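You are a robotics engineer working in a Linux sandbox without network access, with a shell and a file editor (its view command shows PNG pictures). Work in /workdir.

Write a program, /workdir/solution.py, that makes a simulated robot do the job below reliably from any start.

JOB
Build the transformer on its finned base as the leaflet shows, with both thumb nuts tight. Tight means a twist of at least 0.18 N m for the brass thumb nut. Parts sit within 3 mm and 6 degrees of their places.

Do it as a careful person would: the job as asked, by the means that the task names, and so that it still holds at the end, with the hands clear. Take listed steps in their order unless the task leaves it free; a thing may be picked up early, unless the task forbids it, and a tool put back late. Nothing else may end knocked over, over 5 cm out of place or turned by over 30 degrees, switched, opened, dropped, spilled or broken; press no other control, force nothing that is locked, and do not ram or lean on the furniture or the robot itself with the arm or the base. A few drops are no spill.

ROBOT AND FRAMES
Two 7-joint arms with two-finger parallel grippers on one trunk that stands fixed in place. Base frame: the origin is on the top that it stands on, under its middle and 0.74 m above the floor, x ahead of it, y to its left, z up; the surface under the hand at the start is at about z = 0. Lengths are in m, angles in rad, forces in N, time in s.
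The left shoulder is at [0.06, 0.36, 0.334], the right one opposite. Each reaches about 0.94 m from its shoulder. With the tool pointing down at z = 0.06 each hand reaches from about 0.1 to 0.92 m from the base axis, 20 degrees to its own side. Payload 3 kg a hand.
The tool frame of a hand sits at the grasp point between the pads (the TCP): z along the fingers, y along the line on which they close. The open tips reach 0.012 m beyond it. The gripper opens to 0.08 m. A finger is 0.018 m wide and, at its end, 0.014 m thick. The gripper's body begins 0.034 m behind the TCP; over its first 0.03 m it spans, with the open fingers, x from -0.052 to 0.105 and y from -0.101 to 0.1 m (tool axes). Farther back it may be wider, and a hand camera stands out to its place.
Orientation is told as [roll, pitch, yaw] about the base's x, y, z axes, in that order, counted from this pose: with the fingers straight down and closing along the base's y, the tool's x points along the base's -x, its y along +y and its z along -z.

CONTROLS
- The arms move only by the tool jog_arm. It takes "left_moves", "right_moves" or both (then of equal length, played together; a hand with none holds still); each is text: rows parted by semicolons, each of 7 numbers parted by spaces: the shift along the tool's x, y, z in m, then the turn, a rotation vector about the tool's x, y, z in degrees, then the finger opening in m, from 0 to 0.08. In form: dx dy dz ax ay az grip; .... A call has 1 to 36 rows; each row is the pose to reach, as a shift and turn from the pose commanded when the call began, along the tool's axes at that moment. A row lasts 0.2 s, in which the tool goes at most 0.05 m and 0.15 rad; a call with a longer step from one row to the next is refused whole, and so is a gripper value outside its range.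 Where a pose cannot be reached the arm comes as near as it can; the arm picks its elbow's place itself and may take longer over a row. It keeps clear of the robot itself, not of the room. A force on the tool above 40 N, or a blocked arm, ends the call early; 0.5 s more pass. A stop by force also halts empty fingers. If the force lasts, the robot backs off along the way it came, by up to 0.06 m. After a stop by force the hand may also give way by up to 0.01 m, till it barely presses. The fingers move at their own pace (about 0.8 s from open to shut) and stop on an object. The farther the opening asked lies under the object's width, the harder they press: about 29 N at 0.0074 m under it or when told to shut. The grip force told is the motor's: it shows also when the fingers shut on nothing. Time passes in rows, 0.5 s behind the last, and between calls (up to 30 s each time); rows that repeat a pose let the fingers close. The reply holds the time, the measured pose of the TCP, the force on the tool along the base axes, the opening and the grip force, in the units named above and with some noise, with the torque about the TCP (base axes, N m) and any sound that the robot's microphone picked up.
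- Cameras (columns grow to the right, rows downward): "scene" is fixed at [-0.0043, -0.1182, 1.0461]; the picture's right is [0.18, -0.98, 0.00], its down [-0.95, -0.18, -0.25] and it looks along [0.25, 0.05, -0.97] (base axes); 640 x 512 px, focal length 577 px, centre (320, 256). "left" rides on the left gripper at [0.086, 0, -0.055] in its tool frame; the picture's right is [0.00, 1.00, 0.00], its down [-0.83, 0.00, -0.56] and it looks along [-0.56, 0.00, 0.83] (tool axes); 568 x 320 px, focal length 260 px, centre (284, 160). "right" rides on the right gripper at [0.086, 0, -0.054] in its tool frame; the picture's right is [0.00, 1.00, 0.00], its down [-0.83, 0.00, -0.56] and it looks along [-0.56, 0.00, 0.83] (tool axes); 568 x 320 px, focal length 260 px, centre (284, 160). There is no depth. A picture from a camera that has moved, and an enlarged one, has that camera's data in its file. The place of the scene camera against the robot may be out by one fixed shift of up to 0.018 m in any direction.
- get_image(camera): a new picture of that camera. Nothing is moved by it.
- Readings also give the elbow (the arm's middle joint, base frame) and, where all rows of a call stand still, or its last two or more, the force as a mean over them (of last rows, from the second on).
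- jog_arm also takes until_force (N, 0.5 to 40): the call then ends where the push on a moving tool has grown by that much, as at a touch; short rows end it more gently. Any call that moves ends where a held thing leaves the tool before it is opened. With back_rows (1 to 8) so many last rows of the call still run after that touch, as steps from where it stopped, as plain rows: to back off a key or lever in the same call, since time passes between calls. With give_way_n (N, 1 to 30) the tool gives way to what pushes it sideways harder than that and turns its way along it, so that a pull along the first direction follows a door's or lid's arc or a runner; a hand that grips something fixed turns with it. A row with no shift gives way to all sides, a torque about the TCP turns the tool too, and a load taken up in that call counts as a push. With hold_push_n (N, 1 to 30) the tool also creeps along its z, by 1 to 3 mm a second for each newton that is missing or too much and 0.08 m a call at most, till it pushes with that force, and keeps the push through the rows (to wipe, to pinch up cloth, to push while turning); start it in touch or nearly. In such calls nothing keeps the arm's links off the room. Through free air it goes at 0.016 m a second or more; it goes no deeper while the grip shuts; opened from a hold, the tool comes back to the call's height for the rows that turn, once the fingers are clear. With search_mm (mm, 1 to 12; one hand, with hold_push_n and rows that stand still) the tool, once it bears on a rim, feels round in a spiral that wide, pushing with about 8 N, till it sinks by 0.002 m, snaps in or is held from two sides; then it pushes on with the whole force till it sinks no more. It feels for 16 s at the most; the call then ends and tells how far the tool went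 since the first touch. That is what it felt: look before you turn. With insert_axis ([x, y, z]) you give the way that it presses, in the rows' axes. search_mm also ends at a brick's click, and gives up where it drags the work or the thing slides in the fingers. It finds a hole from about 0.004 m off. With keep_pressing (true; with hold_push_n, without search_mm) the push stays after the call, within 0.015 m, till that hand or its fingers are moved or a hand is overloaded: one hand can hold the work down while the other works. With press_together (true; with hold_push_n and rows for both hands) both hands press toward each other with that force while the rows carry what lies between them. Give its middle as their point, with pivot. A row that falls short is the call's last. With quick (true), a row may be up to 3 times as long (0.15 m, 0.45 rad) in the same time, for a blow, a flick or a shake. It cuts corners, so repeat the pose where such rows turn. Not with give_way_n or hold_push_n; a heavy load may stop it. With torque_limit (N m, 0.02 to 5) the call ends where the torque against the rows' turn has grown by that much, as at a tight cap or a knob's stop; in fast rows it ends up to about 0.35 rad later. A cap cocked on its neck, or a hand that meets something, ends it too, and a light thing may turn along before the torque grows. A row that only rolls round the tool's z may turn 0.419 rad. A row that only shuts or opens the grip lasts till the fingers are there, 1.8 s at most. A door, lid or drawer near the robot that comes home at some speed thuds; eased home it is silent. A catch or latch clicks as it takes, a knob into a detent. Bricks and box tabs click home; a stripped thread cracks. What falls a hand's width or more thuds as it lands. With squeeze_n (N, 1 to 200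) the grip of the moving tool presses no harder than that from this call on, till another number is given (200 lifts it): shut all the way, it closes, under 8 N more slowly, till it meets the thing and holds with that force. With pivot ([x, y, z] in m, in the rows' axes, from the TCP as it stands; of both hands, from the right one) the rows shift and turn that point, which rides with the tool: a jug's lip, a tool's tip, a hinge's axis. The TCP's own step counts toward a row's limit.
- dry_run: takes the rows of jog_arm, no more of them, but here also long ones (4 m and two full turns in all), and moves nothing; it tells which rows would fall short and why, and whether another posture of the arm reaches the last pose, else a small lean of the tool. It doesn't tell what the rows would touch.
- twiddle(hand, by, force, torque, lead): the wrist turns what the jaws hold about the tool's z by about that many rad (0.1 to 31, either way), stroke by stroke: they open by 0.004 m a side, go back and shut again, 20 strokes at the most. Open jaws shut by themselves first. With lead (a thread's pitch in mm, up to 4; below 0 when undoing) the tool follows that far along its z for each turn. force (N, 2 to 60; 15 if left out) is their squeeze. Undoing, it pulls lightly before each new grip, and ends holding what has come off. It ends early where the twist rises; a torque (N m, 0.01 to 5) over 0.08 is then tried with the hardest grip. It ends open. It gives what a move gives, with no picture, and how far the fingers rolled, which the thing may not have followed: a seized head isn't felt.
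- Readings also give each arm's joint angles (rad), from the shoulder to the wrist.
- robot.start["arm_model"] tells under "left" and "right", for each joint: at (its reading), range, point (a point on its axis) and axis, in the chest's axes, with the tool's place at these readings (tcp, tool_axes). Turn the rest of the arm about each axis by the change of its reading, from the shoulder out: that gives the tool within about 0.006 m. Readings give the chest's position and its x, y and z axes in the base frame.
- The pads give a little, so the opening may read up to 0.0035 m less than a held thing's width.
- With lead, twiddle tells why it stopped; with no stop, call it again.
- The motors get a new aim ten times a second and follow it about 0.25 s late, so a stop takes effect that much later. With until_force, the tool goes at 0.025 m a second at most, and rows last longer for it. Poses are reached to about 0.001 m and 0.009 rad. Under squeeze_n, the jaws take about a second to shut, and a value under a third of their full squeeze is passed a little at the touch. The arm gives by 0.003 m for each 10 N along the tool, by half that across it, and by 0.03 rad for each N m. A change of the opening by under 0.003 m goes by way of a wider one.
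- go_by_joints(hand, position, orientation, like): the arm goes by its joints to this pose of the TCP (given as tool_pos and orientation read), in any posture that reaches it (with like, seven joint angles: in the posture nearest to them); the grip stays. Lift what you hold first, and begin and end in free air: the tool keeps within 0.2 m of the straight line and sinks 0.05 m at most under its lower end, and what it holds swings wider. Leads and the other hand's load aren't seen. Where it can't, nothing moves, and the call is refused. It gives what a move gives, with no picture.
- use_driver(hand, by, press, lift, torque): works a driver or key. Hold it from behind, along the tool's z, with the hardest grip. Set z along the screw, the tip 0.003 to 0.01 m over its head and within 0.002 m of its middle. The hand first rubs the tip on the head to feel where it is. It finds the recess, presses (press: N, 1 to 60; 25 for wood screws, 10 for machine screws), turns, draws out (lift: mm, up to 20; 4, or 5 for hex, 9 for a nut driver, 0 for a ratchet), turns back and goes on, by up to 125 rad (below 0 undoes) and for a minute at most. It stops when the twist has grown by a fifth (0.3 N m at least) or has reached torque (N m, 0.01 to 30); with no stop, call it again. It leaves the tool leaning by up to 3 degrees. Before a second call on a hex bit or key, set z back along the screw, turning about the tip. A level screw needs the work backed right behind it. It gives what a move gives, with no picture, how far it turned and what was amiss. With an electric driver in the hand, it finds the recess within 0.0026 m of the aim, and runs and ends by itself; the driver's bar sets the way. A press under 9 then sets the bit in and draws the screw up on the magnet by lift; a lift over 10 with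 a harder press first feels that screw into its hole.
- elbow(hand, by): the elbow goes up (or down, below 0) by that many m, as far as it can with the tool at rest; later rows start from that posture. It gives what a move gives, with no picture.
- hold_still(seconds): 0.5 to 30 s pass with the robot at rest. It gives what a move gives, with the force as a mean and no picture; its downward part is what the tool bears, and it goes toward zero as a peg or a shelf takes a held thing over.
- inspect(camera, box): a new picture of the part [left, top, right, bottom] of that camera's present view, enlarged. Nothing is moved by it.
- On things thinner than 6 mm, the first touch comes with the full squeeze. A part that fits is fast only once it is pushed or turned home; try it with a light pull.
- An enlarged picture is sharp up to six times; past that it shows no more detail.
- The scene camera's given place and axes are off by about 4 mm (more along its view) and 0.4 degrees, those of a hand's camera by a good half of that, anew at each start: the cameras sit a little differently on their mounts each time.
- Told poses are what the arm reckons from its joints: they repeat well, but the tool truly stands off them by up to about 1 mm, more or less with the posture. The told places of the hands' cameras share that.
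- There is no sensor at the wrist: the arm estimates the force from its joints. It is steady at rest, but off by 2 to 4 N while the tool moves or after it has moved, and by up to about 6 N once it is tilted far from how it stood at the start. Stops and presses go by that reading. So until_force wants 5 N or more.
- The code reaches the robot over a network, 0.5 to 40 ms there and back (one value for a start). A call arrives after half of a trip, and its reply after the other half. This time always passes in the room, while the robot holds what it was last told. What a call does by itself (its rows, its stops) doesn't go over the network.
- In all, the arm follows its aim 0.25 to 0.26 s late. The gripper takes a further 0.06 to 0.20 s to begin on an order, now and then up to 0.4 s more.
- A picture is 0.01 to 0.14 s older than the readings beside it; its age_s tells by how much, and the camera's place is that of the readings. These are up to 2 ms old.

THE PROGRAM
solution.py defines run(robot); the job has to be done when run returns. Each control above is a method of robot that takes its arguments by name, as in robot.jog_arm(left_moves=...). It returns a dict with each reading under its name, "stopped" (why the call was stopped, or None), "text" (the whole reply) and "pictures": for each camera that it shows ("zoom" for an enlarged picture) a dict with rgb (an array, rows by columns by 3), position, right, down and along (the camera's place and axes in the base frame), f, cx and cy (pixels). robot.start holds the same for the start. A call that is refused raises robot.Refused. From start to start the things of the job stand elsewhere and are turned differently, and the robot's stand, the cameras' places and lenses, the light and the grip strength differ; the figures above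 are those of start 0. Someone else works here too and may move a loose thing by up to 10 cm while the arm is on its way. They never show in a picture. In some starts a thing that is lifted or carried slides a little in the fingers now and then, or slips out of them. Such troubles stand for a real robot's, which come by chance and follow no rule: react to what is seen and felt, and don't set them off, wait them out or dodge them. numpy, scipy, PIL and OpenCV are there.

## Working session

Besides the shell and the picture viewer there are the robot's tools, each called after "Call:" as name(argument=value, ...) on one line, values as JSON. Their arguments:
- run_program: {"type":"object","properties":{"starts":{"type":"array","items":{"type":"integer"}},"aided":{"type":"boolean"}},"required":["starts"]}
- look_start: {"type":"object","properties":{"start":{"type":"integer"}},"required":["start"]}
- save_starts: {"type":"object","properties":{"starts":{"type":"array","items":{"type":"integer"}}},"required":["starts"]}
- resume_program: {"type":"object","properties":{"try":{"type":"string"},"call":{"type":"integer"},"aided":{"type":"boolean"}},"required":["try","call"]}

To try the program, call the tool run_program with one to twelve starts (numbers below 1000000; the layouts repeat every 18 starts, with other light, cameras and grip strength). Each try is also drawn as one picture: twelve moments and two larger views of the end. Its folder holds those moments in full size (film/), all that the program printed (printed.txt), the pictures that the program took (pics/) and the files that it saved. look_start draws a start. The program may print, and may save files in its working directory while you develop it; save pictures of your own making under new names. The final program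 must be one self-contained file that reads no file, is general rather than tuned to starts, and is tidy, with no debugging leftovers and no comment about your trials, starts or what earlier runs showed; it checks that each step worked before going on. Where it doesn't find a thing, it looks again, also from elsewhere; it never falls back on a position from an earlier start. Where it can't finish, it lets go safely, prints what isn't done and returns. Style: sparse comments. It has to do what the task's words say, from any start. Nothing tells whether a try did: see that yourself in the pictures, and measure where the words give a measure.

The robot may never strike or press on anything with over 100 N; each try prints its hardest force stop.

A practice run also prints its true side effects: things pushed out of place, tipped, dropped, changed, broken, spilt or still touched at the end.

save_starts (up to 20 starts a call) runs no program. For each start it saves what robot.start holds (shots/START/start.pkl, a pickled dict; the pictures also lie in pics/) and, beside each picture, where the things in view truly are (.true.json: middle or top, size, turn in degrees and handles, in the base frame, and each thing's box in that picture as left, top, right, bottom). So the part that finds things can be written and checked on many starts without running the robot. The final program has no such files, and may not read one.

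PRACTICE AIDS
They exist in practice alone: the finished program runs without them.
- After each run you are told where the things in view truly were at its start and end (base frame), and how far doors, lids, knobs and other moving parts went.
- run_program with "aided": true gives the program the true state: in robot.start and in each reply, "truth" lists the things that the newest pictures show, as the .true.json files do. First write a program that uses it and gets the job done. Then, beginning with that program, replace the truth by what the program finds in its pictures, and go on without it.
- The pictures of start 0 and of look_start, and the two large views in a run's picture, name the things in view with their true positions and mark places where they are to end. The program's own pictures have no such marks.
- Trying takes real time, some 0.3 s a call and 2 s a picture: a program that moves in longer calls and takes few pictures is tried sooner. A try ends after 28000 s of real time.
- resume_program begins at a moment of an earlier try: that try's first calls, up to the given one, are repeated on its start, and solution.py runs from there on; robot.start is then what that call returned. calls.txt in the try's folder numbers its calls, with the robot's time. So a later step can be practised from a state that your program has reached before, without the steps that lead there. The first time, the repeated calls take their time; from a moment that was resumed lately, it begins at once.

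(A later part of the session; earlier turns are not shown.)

```bash
cd /workdir && cat src/g_job.py
```

```text
# ---------------------------------------------------------------- the job

TIGHT = 0.18
LOOSE_GAP, OVERRUN = 0.0006, 0.0004
# The pads slide on the knurl before the base turns on the table: lightly squeezed, they only bring the nut home.
FULL_SQUEEZE, RUNNING_SQUEEZE, TIGHTENING_SQUEEZE = 200, 13, 29
DESCENT = THREAD / (2 * PI)


def between_pads(shape, in_hand, G):
    """Where a part comes to lie when the pads close on it: squared up and in the middle."""
    x, _, z = apply(in_hand, shape.middle)
    T = inv(G)
    return shift(*([x, 0, z] - apply(T, shape.middle))) @ T


def plateau(readings, count=8):
    return np.convolve(readings, np.ones(count) / count, 'valid').max() if len(readings) >= count else 0.0


class Builder:
    def __init__(self, robot):
        self.cell = Cell(robot)
        self.planner = Planner(self.cell)

    # ---- taking and laying down

    def pick(self, grasp):
        """Takes the thing up, unless it turns out to lie otherwise than planned."""
        cell, arm, thing, G = self.cell, grasp.arm, grasp.thing, grasp.G
        self.planner.tried.append((arm, thing.T @ G))
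        arm.go([back(thing.T @ G, d) for d in (grasp.run_up, grasp.run_up / 2, 0)])
        arm.grip = grasp.opening
        cell.observe(arm)
        if thing not in cell.things or not cell.identify(arm, thing):
            return False
        if hand_gap(thing.T @ G, grasp.opening, cell.obstacles(thing)) < 0:
            return False
        arm.move(back(thing.T @ G, .035))
        cell.refit(arm, thing)
        arm.move(back(thing.T @ G, .018), .01)
        arm.expect_free(arm.jog(thing.T @ G, .004, until_force=8))
        self.grab(arm, thing, G)
        cell.things.remove(thing)
        arm.expect_free(arm.jog(shift(z=.006) @ back(arm.T, grasp.run_up - .006), .02))
        self.planner.tried.clear()
        self.check_load(arm)
        return True

    def grab(self, arm, thing, G):
        in_hand = inv(arm.T) @ thing.T
        arm.set_grip(0, squeeze_n=FULL_SQUEEZE)
        if not -.005 < arm.width - span(thing.shape, G) < .002:
            raise Trouble(f'the {thing.shape.name} is not in the grip')
        arm.load, arm.in_hand = thing, between_pads(thing.shape, in_hand, G)

    def check_load(self, arm, view=None):
        """Measures how the held part sits between the pads."""
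        shape = arm.load.shape
        if view is None:
            view = self.cell.look(arm, apply(arm.T @ arm.in_hand, shape.corners + SIGNS * .006))
        best = (None, 0)
        for slide, swing in ((0, 0), (.004, 0), (0, .15), (0, -.15), (.008, 0), (.004, .3), (.004, -.3)):
            guess = view.holder @ shift(z=slide) @ spin(y=swing) @ arm.in_hand
            stiffness = play(.002, (.05, .05, .001)) if shape.round else play(.002, (.008, .09, .008), arm.in_hand)
            T, share, _ = fit([view], shape, guess, stiffness, [(B, half + .001) for B, half in self.cell.screens()])
            if share > best[1]:
                best = (T, share)
            if best[1] > .7:
                break
        if best[1] < .5 or arm.width < .004:
            raise Trouble(f'the {shape.name} is not seen in the grip')
        arm.in_hand = inv(view.holder) @ best[0]

    def let_go(self, arm):
        arm.load = None
        arm.set_grip(arm.width + .014)

    def lay_down(self, place):
        cell, arm, thing = self.cell, place.arm, place.arm.load
        T = place.thing.T @ place.G
        arm.go([shift(z=.012) @ back(T, d) for d in (place.run_up, place.run_up / 2)] + [T])
        try:
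            self.check_load(arm)
        except Trouble:
            if arm.width < .004:
                raise
        T = shift(z=.012) @ place.thing.T @ inv(arm.in_hand)
        arm.move(shift(z=max(0, .008 - headroom(T, arm.width))) @ T)
        depth = min(apply(arm.T @ arm.in_hand, thing.shape.points)[:, 2].min() + .002, headroom(arm.T, arm.width + .014))
        arm.jog(shift(z=-depth) @ arm.T, .002, until_force=6)
        thing.T = place.rest
        self.let_go(arm)
        cell.things.append(thing)
        arm.jog(shift(z=.01) @ back(arm.T, place.run_up), .02)
        cell.identify(arm, thing)

    # ---- seating

    def sight(self, arm, seat):
        """How far the held part's corners are from their seat, by one picture that shows both."""
        cell, corners = self.cell, arm.load.shape.corners
        view = cell.look(arm, np.vstack([apply(cell.base.T, BASE.corners * [1, 1, 0] + PLATE_TOP * UP),
                                         apply(arm.T @ arm.in_hand, corners)]))
        cell.refit(arm, cell.base, view)
        self.check_load(arm, view)
        return apply(view.holder @ arm.in_hand, corners) - apply(cell.base.T @ seat, corners)

    def line_up(self, arm, seat, height):
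        for attempt in range(4):
            arm.move(shift(z=height + .0025 * (3 - attempt)) @ self.cell.base.T @ seat @ inv(arm.in_hand), .015)
            if np.abs(self.sight(arm, seat)[:, :2]).max() < .0009:
                break

    def insert(self, arm, step):
        """Pushes the held part into its seat, and tells where on the base it then is."""
        cell = self.cell
        seat = self.planner.best_seat(arm, step, arm.in_hand)[0]
        if seat is None:
            raise Trouble('the seat is out of reach with this grip')
        arm.go(self.planner.seat_path(step, seat, arm.in_hand))
        cell.observe(arm)
        if not cell.known(BASE):
            raise Trouble('the base has been moved')
        cell.refit(arm, cell.base, reach=.006)
        self.check_load(arm)
        for attempt in range(3):
            self.line_up(arm, seat, step.entry + .003)
            arm.jog(shift(z=step.entry - .006) @ cell.base.T @ seat @ inv(arm.in_hand), .002, until_force=6)
            arm.press(np.clip(arm.squeeze / 3, 7, 12), 4 + int(step.entry / .003), give_way_n=2)
            left = self.sight(arm, seat)[:, 2]
            _p('LEFT', left * 1e3)
            if left.max() < (step.entry - .0007 if step.shape is NUT else min(.002 + .002 * attempt, step.entry - .003)):
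                return shift(z=left.mean() * (step.shape is NUT)) @ seat
            arm.jog(shift(z=step.entry + .008 - left.min()) @ arm.T, .004)
        raise Trouble('it does not go in')

    def set_in(self, arm, step):
        part = Thing(step.shape, self.insert(arm, step))
        self.cell.built[step], arm.load = part, None
        if step.shape is NUT:
            self.stroke(arm, part, min(arm.roll_room()[1], 4))
            arm.move(self.centre_on(arm, step, .001), .01, .002)
        else:
            self.let_go(arm)
            arm.move(shift(z=.05) @ arm.T, .02, .008)

    def locate(self, arm, part, stiffness, rises=(0,)):
        """Where a part truly sits on the base, or None if it is not seen near its seat."""
        cell = self.cell
        view = cell.look(arm, cell.base.corners)
        cell.refit(arm, cell.base, view)
        fits = [fit([view], part.shape, cell.base.T @ shift(z=rise) @ part.T, stiffness, cell.screens(part)) for rise in rises]
        T, share, _ = max(fits, key=lambda f: f[1])
        return inv(cell.base.T) @ T if share > .55 else None

    def find_on_base(self, arm, step):
        """Looks for a part in or over its seat from other sides; one that is not there counts as lost."""
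        cell, part = self.cell, self.cell.built[step]
        for yaw in (0, -1.2, 1.2):
            if cell.face_base(arm, yaw, .35):
                T = self.locate(arm, part, play(.004, .2), np.linspace(0, step.entry, 4) + step.seat[2, 3] - part.T[2, 3])
                _p('FOUND', None if T is None else _show(inv(step.seat) @ T))
                if T is not None:
                    return T
        del cell.built[step]
        raise Trouble('it is not in its place')

    def retake(self, arm, step, T):
        """Lifts a part that sits badly off the base again."""
        cell = self.cell
        thing = Thing(step.shape, cell.base.T @ T)
        grasps = [S @ step.grasp for S in step.shape.symmetries if (T @ S)[2, :3] @ step.seat[2, :3] > .8]
        G = next((G for G in grasps if arm.posture([shift(z=step.high) @ thing.T @ G, thing.T @ G]) is not None), None)
        if G is None:
            raise Trouble('it sits badly and is out of reach')
        arm.go([shift(z=step.high) @ thing.T @ G, thing.T @ G])
        arm.grip = span(step.shape, G) + .016
        arm.move(back(thing.T @ G, .025))
        arm.expect_free(arm.jog(thing.T @ G, .004, until_force=8))
        self.grab(arm, thing, G)
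        del cell.built[step]
        arm.expect_free(arm.jog(shift(z=step.high) @ arm.T, .005, give_way_n=2))

    def verify(self, step):
        arm, part = self.nearest_arm(), self.cell.built[step]
        T = self.locate(arm, part, play(.003, .05))
        self.withdraw(arm)
        _p('VERIFY', None if T is None else _show(inv(part.T) @ T))
        if T is None or not same_pose(step.shape, T, part.T, .0035, .06):
            T = self.find_on_base(arm, step)
        if not same_pose(step.shape, T, part.T, .0035, .06):
            self.retake(arm, step, T)
            raise Trouble('it did not sit in its place')

    def nearest_arm(self):
        return min(self.cell.arms, key=lambda arm: np.linalg.norm(arm.T[:3, 3] - self.cell.base.middle) + (not arm.calibrated))

    def withdraw(self, arm):
        if arm.T[2, 3] < STUD_TOP + .055:
            arm.move(shift(z=STUD_TOP + .06 - arm.T[2, 3]) @ arm.T, .02, .01)

    # ---- the nuts

    def gauge(self, arm, step):
        """Measures how high a nut stands on its stud."""
        nut = self.cell.built[step]
        T = self.locate(arm, nut, play((.0003, .0003, .0015), (.01, .01, .001)), (0, -.0015))
        if T is None:
            raise Trouble('the nut is not seen on its stud')
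        height = T[2, 3] - step.seat[2, 3]
        _p('NUT', _show(inv(step.seat) @ T))
        nut.T = shift(z=height) @ step.seat
        return height

    def centre_on(self, arm, step, above=0.0):
        point = apply(self.cell.base.T @ self.cell.built[step].T, step.grasp[:3, 3]) + above * UP
        return pose(turn(righting(-arm.T[:3, 2])) @ arm.T[:3, :3], point)

    def hand_at(self, step):
        """An arm with its open hand round a nut that is on its stud."""
        cell, arm, in_hand = self.cell, self.nearest_arm(), inv(step.grasp)
        if np.linalg.norm((self.centre_on(arm, step) - arm.T)[:3, 3]) < .006:
            return arm
        options = {arm: self.planner.best_seat(arm, step, in_hand) for arm in cell.arms if arm.calibrated}
        arm = max(options, key=lambda arm: options[arm][1] * (1 + arm.busy))
        if options[arm][0] is None:
            raise Trouble('the nut is out of reach')
        path = self.planner.seat_path(step, options[arm][0], in_hand)
        arm.go(path)
        if self.locate(arm, cell.built[step], play(.001, .02), (0, -.002)) is None:
            T = self.find_on_base(arm, step)
            if not same_pose(NUT, shift(z=(step.seat - T)[2, 3]) @ T, step.seat, .003, .15):
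                self.retake(arm, step, T)
                raise Trouble('the nut was not on its stud')
            cell.built[step].T = shift(z=(T - step.seat)[2, 3]) @ step.seat
            arm.go(path)
        arm.grip = NUT.size[0] + .02
        self.gauge(arm, step)
        arm.move(self.centre_on(arm, step, .02))
        arm.expect_free(arm.jog(self.centre_on(arm, step), .004, until_force=8))
        return arm

    def stroke(self, arm, nut, angle):
        arm.roll(angle, angle * DESCENT)
        nut.T = shift(z=-angle * DESCENT) @ nut.T
        self.let_go(arm)

    def run_down(self, arm, step, gap):
        """Spins a nut down its stud till it stands so high above the bar; below zero, till the pads slide on it."""
        starts, turned, goal = [], 0.0, np.inf
        for _ in range(80):
            arm.roll(arm.roll_room()[0])
            height = self.gauge(arm, step)
            if goal - turned > 2 * PI:
                starts.append(height + turned * DESCENT)
                goal = (np.median(starts[-3:]) - gap) / DESCENT
            if goal - turned < .3:
                return
            arm.move(self.centre_on(arm, step))
            angle = min(arm.roll_room()[1], goal - turned)
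            if angle < .25 or starts[-1] - starts[0] > .004:
                break
            arm.set_grip(0, squeeze_n=RUNNING_SQUEEZE)
            self.stroke(arm, self.cell.built[step], angle)
            turned += angle
            if goal - turned < .3:
                return
        raise Trouble('the nut does not go down')

    def wring(self, arm, step):
        """Turns a nut that is home till the pads slide on it, and tells the twist that it took."""
        cell = self.cell
        behind, ahead = arm.roll_room()
        arm.roll(max(behind, min(0, ahead - 3.2)) + .3)
        idle = np.mean([arm.roll(-.02) for _ in range(15)])
        if self.gauge(arm, step) > .0025:
            return 0.0
        arm.move(self.centre_on(arm, step))
        arm.set_grip(0, squeeze_n=TIGHTENING_SQUEEZE)
        stud, heading, readings = shift(*step.seat[:3, 3]), cell.heading, []
        dragged = [stud @ spin(z=-a) @ inv(stud) for a in np.arange(0, .3, .04)]
        for _ in range(min(8, int(arm.roll_room()[1] / .27))):
            readings += [arm.roll(.03, .00001) - idle for _ in range(9)]
            cell.refit(arm, cell.base, changes=dragged)
            _p('TWIST', np.array(readings[-9:]), plateau(readings), np.degrees(np.arccos(min(1, heading @ cell.heading))))
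            if plateau(readings[:-9]) >= TIGHT or heading @ cell.heading < np.cos(.12):
                break
        if heading @ cell.heading > np.cos(.05):
            arm.roll(min(1.2, arm.roll_room()[1]))
            cell.refit(arm, cell.base, changes=dragged)
        self.let_go(arm)
        return plateau(readings)

    def run_on(self, step):
        """Leaves a little play under the first nut, which would otherwise lever the bar up."""
        arm = self.hand_at(step)
        self.run_down(arm, step, LOOSE_GAP)
        self.withdraw(arm)

    def tighten(self, step):
        arm = self.hand_at(step)
        for _ in range(3):
            self.run_down(arm, step, -OVERRUN)
            twist = self.wring(arm, step)
            _p('WRUNG', twist)
            if twist >= TIGHT:
                return self.withdraw(arm)
        raise Trouble(f'the twist came to only {twist:.2f} N m')

    # ---- the order of things

    def advance(self, step):
        """Does what is next to bring a part to its seat."""
        cell = self.cell
        arm = next((arm for arm in cell.arms if arm.load), None)
        if arm is not None and same_pose(step.shape, inv(step.grasp), arm.in_hand, .01, .3):
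            return self.set_in(arm, step)
        if arm is not None:
            return self.lay_down(self.planner.spare_place(arm))
        cell.survey((step.shape,))
        if not cell.known(step.shape):
            raise Trouble('it was not found')
        grasp, place = self.planner.plan(step)
        if not grasp.arm.calibrated:
            cell.calibrate(grasp.arm)
        elif self.pick(grasp) and place is not None:
            self.lay_down(place)

    def recover(self, step, lay_aside):
        """Takes the hands up, and notes what has left them."""
        cell = self.cell
        for arm in cell.arms:
            if arm.load and arm.width < .004:
                arm.load = None
                if cell.known(BASE) and np.linalg.norm((arm.T - cell.base.T @ step.seat)[:2, 3]) < .03:
                    cell.built[step] = Thing(step.shape, step.seat)
            if arm.busy:
                if not arm.load:
                    arm.set_grip(max(arm.width + .012, .04))
                way = UP if arm.load or arm.T[2, 2] < -.97 else unit(.2 * UP - arm.T[:3, 2])
                if arm.T[2, 3] < .16:
                    arm.jog(shift(*way * (.17 - arm.T[2, 3])) @ arm.T, .02)
                cell.observe(arm)
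            if arm.load and lay_aside:
                self.lay_down(self.planner.spare_place(arm))

    def carry_out(self, step, finish):
        cell, troubles, unsettled = self.cell, 0, False
        for _ in range(40):
            try:
                if unsettled:
                    unsettled = False
                    self.recover(step, troubles % 3 == 0)
                if troubles >= 9:
                    break
                cell.survey((BASE,))
                if not cell.known(BASE):
                    raise Trouble('the base was not found')
                if step in cell.built:
                    return finish(step)
                self.advance(step)
            except (Trouble, cell.robot.Refused) as trouble:
                print(f'{step.name}: {trouble}')
                troubles, unsettled = troubles + 1, troubles < 11
        raise Trouble('it took too many tries')

    def start(self):
        arms = self.cell.arms
        arms[0].act('jog_arm', **{arm.side + '_moves': arm.rows(shift(z=.1) @ arm.T, .03) for arm in arms})
        self.cell.survey()

    def tasks(self):
        *stack, first, second = STEPS
        return ([(f'seat the {step.name}', step, self.verify) for step in stack] + [('put on the first nut', first, self.run_on)]
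                + [(f'tighten the {step.name}', step, self.tighten) for step in (second, first)])

    def stand_clear(self):
        for arm in self.cell.arms:
            try:
                if arm.load:
                    self.lay_down(self.planner.spare_place(arm))
                arm.park()
            except (Trouble, self.cell.robot.Refused) as trouble:
                print(f'while standing clear: {trouble}')


def run(robot):
    builder = Builder(robot)
    tasks = builder.tasks()
    try:
        builder.start()
        while tasks:
            builder.carry_out(*tasks[0][1:])
            tasks.pop(0)
        print('The transformer is built and both nuts are tight.')
    except (Trouble, robot.Refused) as trouble:
        print(f'Stopped because {trouble}. Not done: {", ".join(name for name, _, _ in tasks)}.')
    builder.stand_clear()
```

```bash
cd /workdir && cat src/e_cell.py src/d_find.py
```

```text
# ---------------------------------------------------------------- what is known of the work place

STOCK = {BASE: 1, YELLOW: 1, BLUE: 1, BAR: 1, CORE: 2, NUT: 2}
# side, the camera's x, y and z, the tool's yaw and pitch
STATIONS = [('left', .25, .2, .48, 0, .25), ('left', .27, .2, .48, 0, .7), ('right', .27, -.2, .48, 0, .7),
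            ('right', .27, -.22, .48, 0, .25), ('right', .22, -.05, .42, .6, .9), ('right', .3, -.5, .45, -.5, .75),
            ('right', .45, -.4, .45, .4, .35), ('left', .22, .08, .42, -.6, .9), ('left', .3, .5, .45, .5, .75),
            ('left', .45, .5, .45, -.4, .35), ('left', .35, 0, .45, -1.2, .6)]


class Thing:
    def __init__(self, shape, T):
        self.shape, self.T = shape, T

    @property
    def middle(self):
        return apply(self.T, self.shape.middle)

    @property
    def corners(self):
        return apply(self.T, self.shape.corners)


def camera_pose(point, distance, yaw, pitch):
    """The tool's pose that has its camera look at a point from a distance."""
    T = tool_pose((0, 0, 0), yaw, pitch)
    return shift(*(point - apply(T, CAMERA_AT + distance * CAMERA_AXES[:, 2]))) @ T


def hand_gap(T, opening, boxes):
    balls = hand_balls(opening)
    return (box_distance(apply(T, balls[:, :3]), boxes) - balls[:, 3]).min()


class Cell:
    def __init__(self, robot):
        self.robot = robot
        self.lens = {side: (*picture['rgb'].shape[1::-1], picture['f']) for side, picture in robot.start['pictures'].items()}
        self.arms = [Arm(self, side) for side in ('left', 'right')]
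        self.leaflet, self.things, self.built = None, [], {}
        self.heading = EYE[:3, 0]

    def known(self, shape):
        return [thing for thing in self.things if thing.shape is shape]

    def missing(self, shape):
        others = [*self.built.values(), *(arm.load for arm in self.arms if arm.load)]
        return STOCK[shape] - sum(thing.shape is shape for thing in self.things + others)

    @property
    def base(self):
        return self.known(BASE)[0]

    def standing(self, without=None):
        bases = [base for base in self.known(BASE) if base is not without]
        stack = [Thing(part.shape, base.T @ part.T) for base in bases for part in self.built.values() if part is not without]
        return [thing for thing in self.things if thing is not without] + stack

    def riders(self, shape):
        return [b for part in self.built.values() for b in part.shape.boxes(part.T)] if shape is BASE else []

    def furniture(self):
        if self.leaflet is None:
            return [box(EYE, (.33, -.35, 0), (1, .55, LEAFLET_HEIGHT)), box(EYE, (.68, -2, 0), (2, 2, 2))]
        rear = max(apply(self.leaflet, (LEAFLET_DEPTH, s * LEAFLET_WIDTH / 2, 0))[0] for s in (-1, 1))
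        return leaflet_boxes(self.leaflet) + [box(EYE, (max(.66, rear), -2, 0), (2, 2, 2))]

    def obstacles(self, without=None):
        return self.furniture() + [b for thing in self.standing(without)
                                   for b in (BASE.boxes(thing.T) if thing.shape is BASE else [thing.shape.hull(thing.T)])]

    def screens(self, without=None):
        return POST + [b for thing in self.standing(without) for b in thing.shape.boxes(thing.T)]

    # ---- looking

    def look(self, arm, points=None):
        view = arm.view(points)
        view.load = [] if arm.load is None else arm.load.shape.boxes(view.holder @ arm.in_hand)
        boxes = POST[:2] + view.load + ([] if self.leaflet is None else leaflet_boxes(self.leaflet))
        boxes += [box(shift(*a.kin.shoulder[:2]), (-.15, -.098, 0), (.05, .098, .02)) for a in self.arms]
        balls = [a.kin.balls(a.q, NOTHING if a is arm else a.carried()) for a in self.arms]
        view.hidden = hidden_mask(view, boxes, (np.vstack([c[0] for c, _ in balls]), np.concatenate([r for _, r in balls])))
        view.colours = colour_masks(view)
        return view

    def observe(self, arm, view=None):
        """Forgets things that are no longer where they were, and looks for those that are missing."""
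        view = self.look(arm) if view is None else view
        for thing in list(self.things):
            own = thing.shape.boxes(thing.T)[:1 if thing.shape is BASE else None]
            shown = (draw(np.zeros(view.hidden.shape, np.uint8), view, own) > 0) & ~view.hidden
            area = np.prod(np.sort(thing.shape.size)[:2]) * view.pixels_per_m(thing.middle) ** 2
            if view.inside(view.project(thing.middle)) and shown.sum() > .3 * area and view.colours['any'][shown].mean() < .45:
                self.things.remove(thing)
        for shape in STOCK:
            for spot in spots(view, shape, self.explained(view))[:4] if self.missing(shape) > 0 else []:
                if self.missing(shape) > 0:
                    close = self.look(arm, spot + SIGNS * (.015 + shape.size.max() / 2))
                    close.hidden |= self.explained(close)
                    T = recognise(close, shape, spot, self.screens() + close.load, self.riders(shape))
                    if T is not None and box_distance(apply(T, shape.middle), self.obstacles() + POST) > .003:
                        self.things.append(Thing(shape, T))
                        self.put(self.things[-1], shape.grounded(T))

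    def put(self, thing, T):
        """Notes a thing's pose. The base looks the same both ways round, so it keeps the heading that it had."""
        thing.T = level(thing.shape, T)
        if thing.shape is BASE:
            thing.T = thing.T @ spin(z=PI * (T[:3, 0] @ self.heading < 0))
            self.heading = thing.T[:3, 0]

    def explained(self, view, without=None):
        boxes = [(T, half + .002) for thing in self.standing(without) for T, half in thing.shape.boxes(thing.T)]
        return draw(np.zeros(view.hidden.shape, np.uint8), view, boxes) > 0

    def survey(self, wanted=tuple(STOCK)):
        views = []
        stations = STATIONS + STATIONS[:4]
        busy = [arm.side for arm in self.arms if arm.busy]
        if self.leaflet is not None and len(busy) == 1:
            stations = sorted(STATIONS[:4], key=lambda s: s[0] != busy[0]) + stations[4:]
        for side, x, y, z, yaw, pitch in stations:
            if self.leaflet is not None and not any(self.missing(shape) > 0 for shape in wanted):
                return
            arm = next(arm for arm in self.arms if arm.side == side)
            if not arm.gets_to(camera_pose(np.array([x, y, z]), 0, yaw, pitch)):
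                continue
            if self.leaflet is None:
                views.append(self.look(arm))
                self.leaflet = find_leaflet(views)
            if self.leaflet is not None:
                self.observe(arm)

    def refit(self, arm, thing, view=None, reach=.004, changes=(EYE,)):
        """Measures a known thing anew, which may have moved in one of some ways; one that has gone is looked for."""
        view = self.look(arm, thing.corners) if view is None else view
        best, most = None, .5
        for change in changes:
            guess = thing.shape.grounded(thing.T @ change)
            T, share, _ = fit([view], thing.shape, guess, lying(guess), self.screens(thing) + view.load, reach, self.riders(thing.shape))
            if share > most:
                best, most = T, share
            if most > .75:
                break
        if best is None:
            self.things.remove(thing)
            self.observe(arm)
            raise Trouble(f'the {thing.shape.name} is not where it was')
        self.put(thing, best)

    def identify(self, arm, thing):
        """Makes sure from close by that a thing lies the way that it was thought to."""
        view = self.look(arm, thing.middle + SIGNS * (.015 + thing.shape.size.max() / 2))
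        view.hidden |= self.explained(view, thing)
        T = recognise(view, thing.shape, thing.middle, self.screens(thing))
        if T is not None and not same_pose(thing.shape, T, thing.T, .01, .15):
            self.put(thing, thing.shape.grounded(T))
            return False
        self.refit(arm, thing, view, .008)
        return True

    def face_base(self, arm, yaw, pitch, aside=0.0):
        """Turns the hand's camera on the base from about some side, if the arm can do that."""
        heading = np.arctan2(*(self.base.middle - arm.kin.shoulder)[1::-1])
        for spare in (0, -.3, .3, -.6, .6):
            T = camera_pose(apply(self.base.T, (0, 0, PLATE_TOP)), .24, heading / 2 + yaw + spare, pitch) @ shift(y=aside)
            if hand_gap(T, OPEN, self.obstacles()) > .025 and arm.gets_to(T):
                return True
        return False

    def calibrate(self, arm):
        """Finds how the hand's camera sits on its mount, from several views of the base."""
        base = self.base
        sides = ((-1.6, 0, .05), (-.8, .5, -.07), (0, 0, 0), (.8, .5, .07), (1.6, 0, -.05))
        views = [self.look(arm, base.corners + SIGNS * .015) for side in sides if self.face_base(arm, *side)]
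        screens, riders, mount = self.screens(base), self.riders(BASE), arm.mount
        seen = (recognise(view, BASE, apply(base.T, (0, 0, PLATE_TOP)), screens, riders) for view in views[::-1])
        T = next((T for T in seen if T is not None), None) if len(views) > 2 else None
        for reach in (.01, .003, .003) if T is not None else ():
            T, share, change = fit(views, BASE, T, block_diag(lying(T), play(.003, .006)), screens, reach, riders)
            mount = mount @ change
            for view in views:
                view.camera = view.holder @ mount
        if T is None or share < .6:
            self.things.remove(base)
            raise Trouble('the base was not made out')
        arm.mount, arm.calibrated = mount, True
        self.put(base, T)


# ---------------------------------------------------------------- finding things on the table

LEAFLET_WIDTH, LEAFLET_DEPTH, LEAFLET_HEIGHT, LEAFLET_SLOPE = 0.42, 0.193, 0.265, PI / 3


def leaflet_boxes(T):
    """The leaflet's frame has its origin in the middle of its front foot, and x pointing under it."""
    half, length = LEAFLET_WIDTH / 2, LEAFLET_HEIGHT / np.sin(LEAFLET_SLOPE)
    return [box(T @ spin(y=-LEAFLET_SLOPE), (0, -half, -.004), (length, half, 0)),
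            box(T, (0, -half, 0), (LEAFLET_DEPTH, half, .003)),
            box(T, (.14, -half, 0), (LEAFLET_DEPTH, half, .24)), box(T, (.07, -half, 0), (.14, half, .12))]


def draw(mask, view, boxes, origin=0.0, scale=1.0):
    for T, half in boxes:
        uv = (view.project(apply(T, SIGNS * half)) - origin) * scale
        cv2.fillConvexPoly(mask, cv2.convexHull(np.clip(uv * 16, -1e6, 1e6).astype(np.int32)), 1, shift=4)
    return mask


def hidden_mask(view, boxes, balls):
    mask = draw(np.zeros(view.rgb.shape[:2], np.uint8), view, view.screens + list(boxes))
    for centre, radius in zip(*balls):
        if (centre - view.eye) @ view.camera[:3, 2] > radius + .02:
            across = unit(np.cross(centre - view.eye, view.camera[:3, 0]))
            a = np.linspace(0, 2 * PI, 16)[:, None]
            rim = centre + radius * (np.cos(a) * across + np.sin(a) * unit(np.cross(centre - view.eye, across)))
            cv2.fillConvexPoly(mask, cv2.convexHull(np.clip(view.project(rim), -1e5, 1e5).astype(np.int32)), 1)
    return cv2.dilate(mask, np.ones((5, 5))) > 0


def colour_masks(view):
    """Which pixels differ from the teal table, and in what way."""
    red, green, blue = np.log(view.image + 8).transpose(2, 0, 1)
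    teal, cool = green - red, blue - green
    table = (teal > .25) & (cool < .1)
    level, cast, light = (np.median(c[table]) for c in (teal, cool, green)) if table.mean() > .1 else (.6, -.06, 5.0)
    masks = {'blue': cool > cast + .17, 'red': teal < -.5}
    masks['any'] = (teal < .42 * level) | masks['blue'] | (cool < cast - .25)
    masks['yellow'] = (cool < cast - .22) & ~masks['red']
    plain = masks['any'] & (np.abs(cool - cast) < .17) & (teal > -.25)
    masks['grey'] = plain & (green < light + .1)
    masks['brass'] = masks['yellow'] | (plain & (green > light + .2))
    return masks


def find_leaflet(views):
    """Looks for a straight front foot of the leaflet's width, with table before it and beside it."""
    along = np.linspace(-1, 1, 22)[:, None] * [0, LEAFLET_WIDTH / 2 - .003, 0]
    slope = np.array([np.cos(LEAFLET_SLOPE), 0, np.sin(LEAFLET_SLOPE)])
    beside = [(0, s * (LEAFLET_WIDTH / 2 + d), 0) for s in (-1, 1) for d in (.005, .012, .025)]
    points = np.vstack([along + .007 * slope, along + .03 * slope, along - [.005, 0, 0], along - [.02, 0, 0], beside])
    sign = np.r_[np.ones(44), -np.ones(50)]
    best, score = np.array([.5, .05, 0]), 0
    for span, step in (((.2, .42, .6), (.012, .03, .06)), ((.02, .04, .08), (.004, .008, .016)), ((.005, .01, .02), (.001, .002, .005))):
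        grid = np.stack(np.meshgrid(*(b + np.arange(-s, s + d / 2, d) for b, s, d in zip(best, span, step))), -1).reshape(-1, 3)
        c, s = np.cos(grid[:, 2:]), np.sin(grid[:, 2:])
        world = np.stack([grid[:, :1] + c * points[:, 0] - s * points[:, 1], grid[:, 1:2] + s * points[:, 0] + c * points[:, 1],
                          0 * c + points[:, 2]], -1)
        votes = 0
        for view in views:
            paint = np.where(view.hidden, 0, 2 * view.colours['any'] - 1).astype(np.float32)
            votes = votes + cv2.remap(paint, view.project(world).astype(np.float32), None, cv2.INTER_LINEAR)
        scores = (np.tanh(votes) * sign).mean(1)
        best, score = grid[scores >= scores.max() - .002].mean(0), scores.max()
    return flat(*best) if score > .7 else None


def spots(view, shape, explained):
    """Where blobs of the part's colour and of about its size lie on the table."""
    mask = (view.colours[shape.colour] & ~view.hidden & ~explained).astype(np.uint8)
    _, _, stats, centres = cv2.connectedComponentsWithStats(cv2.morphologyEx(mask, cv2.MORPH_OPEN, np.ones((2, 2))))
    found = []
    for area, centre in zip(stats[1:, 4], centres[1:]):
        point = view.ground(centre, min(shape.size[2], .03))
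        ratio = area / view.pixels_per_m(point) ** 2 / (shape.size[0] * shape.size[1])
        if .2 < ratio < 5 and -.15 < point[0] < .75 and abs(point[1]) < .7:
            found.append((abs(np.log(ratio)), point))
    return [point for _, point in sorted(found, key=lambda f: f[0])]


def is_level(T):
    return np.abs(T[2, :3]).max() > .997


def lying(T):
    """How far a part that lies at rest may be from a guess."""
    return play((.01, .01, .001), (.003, .003, .15), T) if is_level(T) else play((.01, .01, .004), .15, T)


def level(shape, T):
    """The pose set quite level, if it nearly is."""
    axis = T[:3, np.argmax(np.abs(T[2, :3]))]
    return nudge(T, np.r_[0, 0, 0, righting(axis * np.sign(axis[2])) @ T[:3, :3]], shape.middle) if is_level(T) else T


def silhouettes(view, shape, rest, spot, riders):
    """The poses near a spot whose outlines best cover the part's colour, with how well they do."""
    paint = np.where(view.colours[shape.colour], 1, np.where(view.colours['any'], .2, -1)) * ~view.hidden
    extent = np.linalg.norm(shape.size)
    scale = min(1.5, 44 / (extent * view.pixels_per_m(spot)))
    origin = view.project(spot)
    paint = cv2.GaussianBlur(paint.astype(np.float32), (0, 0), .4 / scale)
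    window = cv2.warpAffine(paint, np.c_[np.eye(2) * scale, 56 - origin * scale], (113, 113))
    found = []
    for yaw in [0] if shape.round and abs(rest[2, 2]) > .99 else np.arange(0, 2 * PI, PI / 24):
        boxes = moved(flat(*spot[:2], yaw) @ rest, [*shape.painted, *riders])
        mask = draw(np.zeros((81, 81), np.uint8), view, boxes, origin - 40 / scale, scale)
        _, cover, _, corner = cv2.minMaxLoc(cv2.matchTemplate(window, mask.astype(np.float32), cv2.TM_CCORR))
        x, y, _ = view.ground(origin + (np.array(corner) - 16) / scale, spot[2])
        found.append((cover, cover / max(mask.sum(), 1), flat(x, y, yaw) @ rest))
    return sorted(found, key=lambda f: -f[0])


def same_pose(shape, A, B, distance, angle):
    if np.linalg.norm(apply(A, shape.middle) - apply(B, shape.middle)) > distance:
        return False
    if shape.round:
        return A[:3, 2] @ B[:3, 2] > np.cos(angle)
    return min(np.linalg.norm(rotvec(inv(A) @ B @ S)) for S in shape.symmetries) < angle


def recognise(view, shape, spot, screens=(), riders=()):
    """The pose in which the part best explains the picture round a spot, or None."""
    best, most = None, 0
    guesses = [silhouettes(view, shape, rest, spot, riders) for rest in shape.rests]
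    widest = max(g[0][0] for g in guesses)
    for ranked in guesses:
        tried = []
        for cover, filled, T in ranked[:12]:
            if cover < .8 * widest or filled < .4 or len(tried) > 1 or any(same_pose(shape, T, other, .01, .5) for other in tried):
                continue
            tried.append(T)
            T, share, _ = fit([view], shape, T, lying(T), screens, max(.004, shape.size.max() / 20), riders)
            cells = view.edges(shape, T, screens)[1] / view.pixels_per_m(spot) / .003
            merit = len(np.unique(cells.round(), axis=0)) * (share - .4) * cover
            if merit > most and share > .6:
                best, most = T, merit
    return best
```

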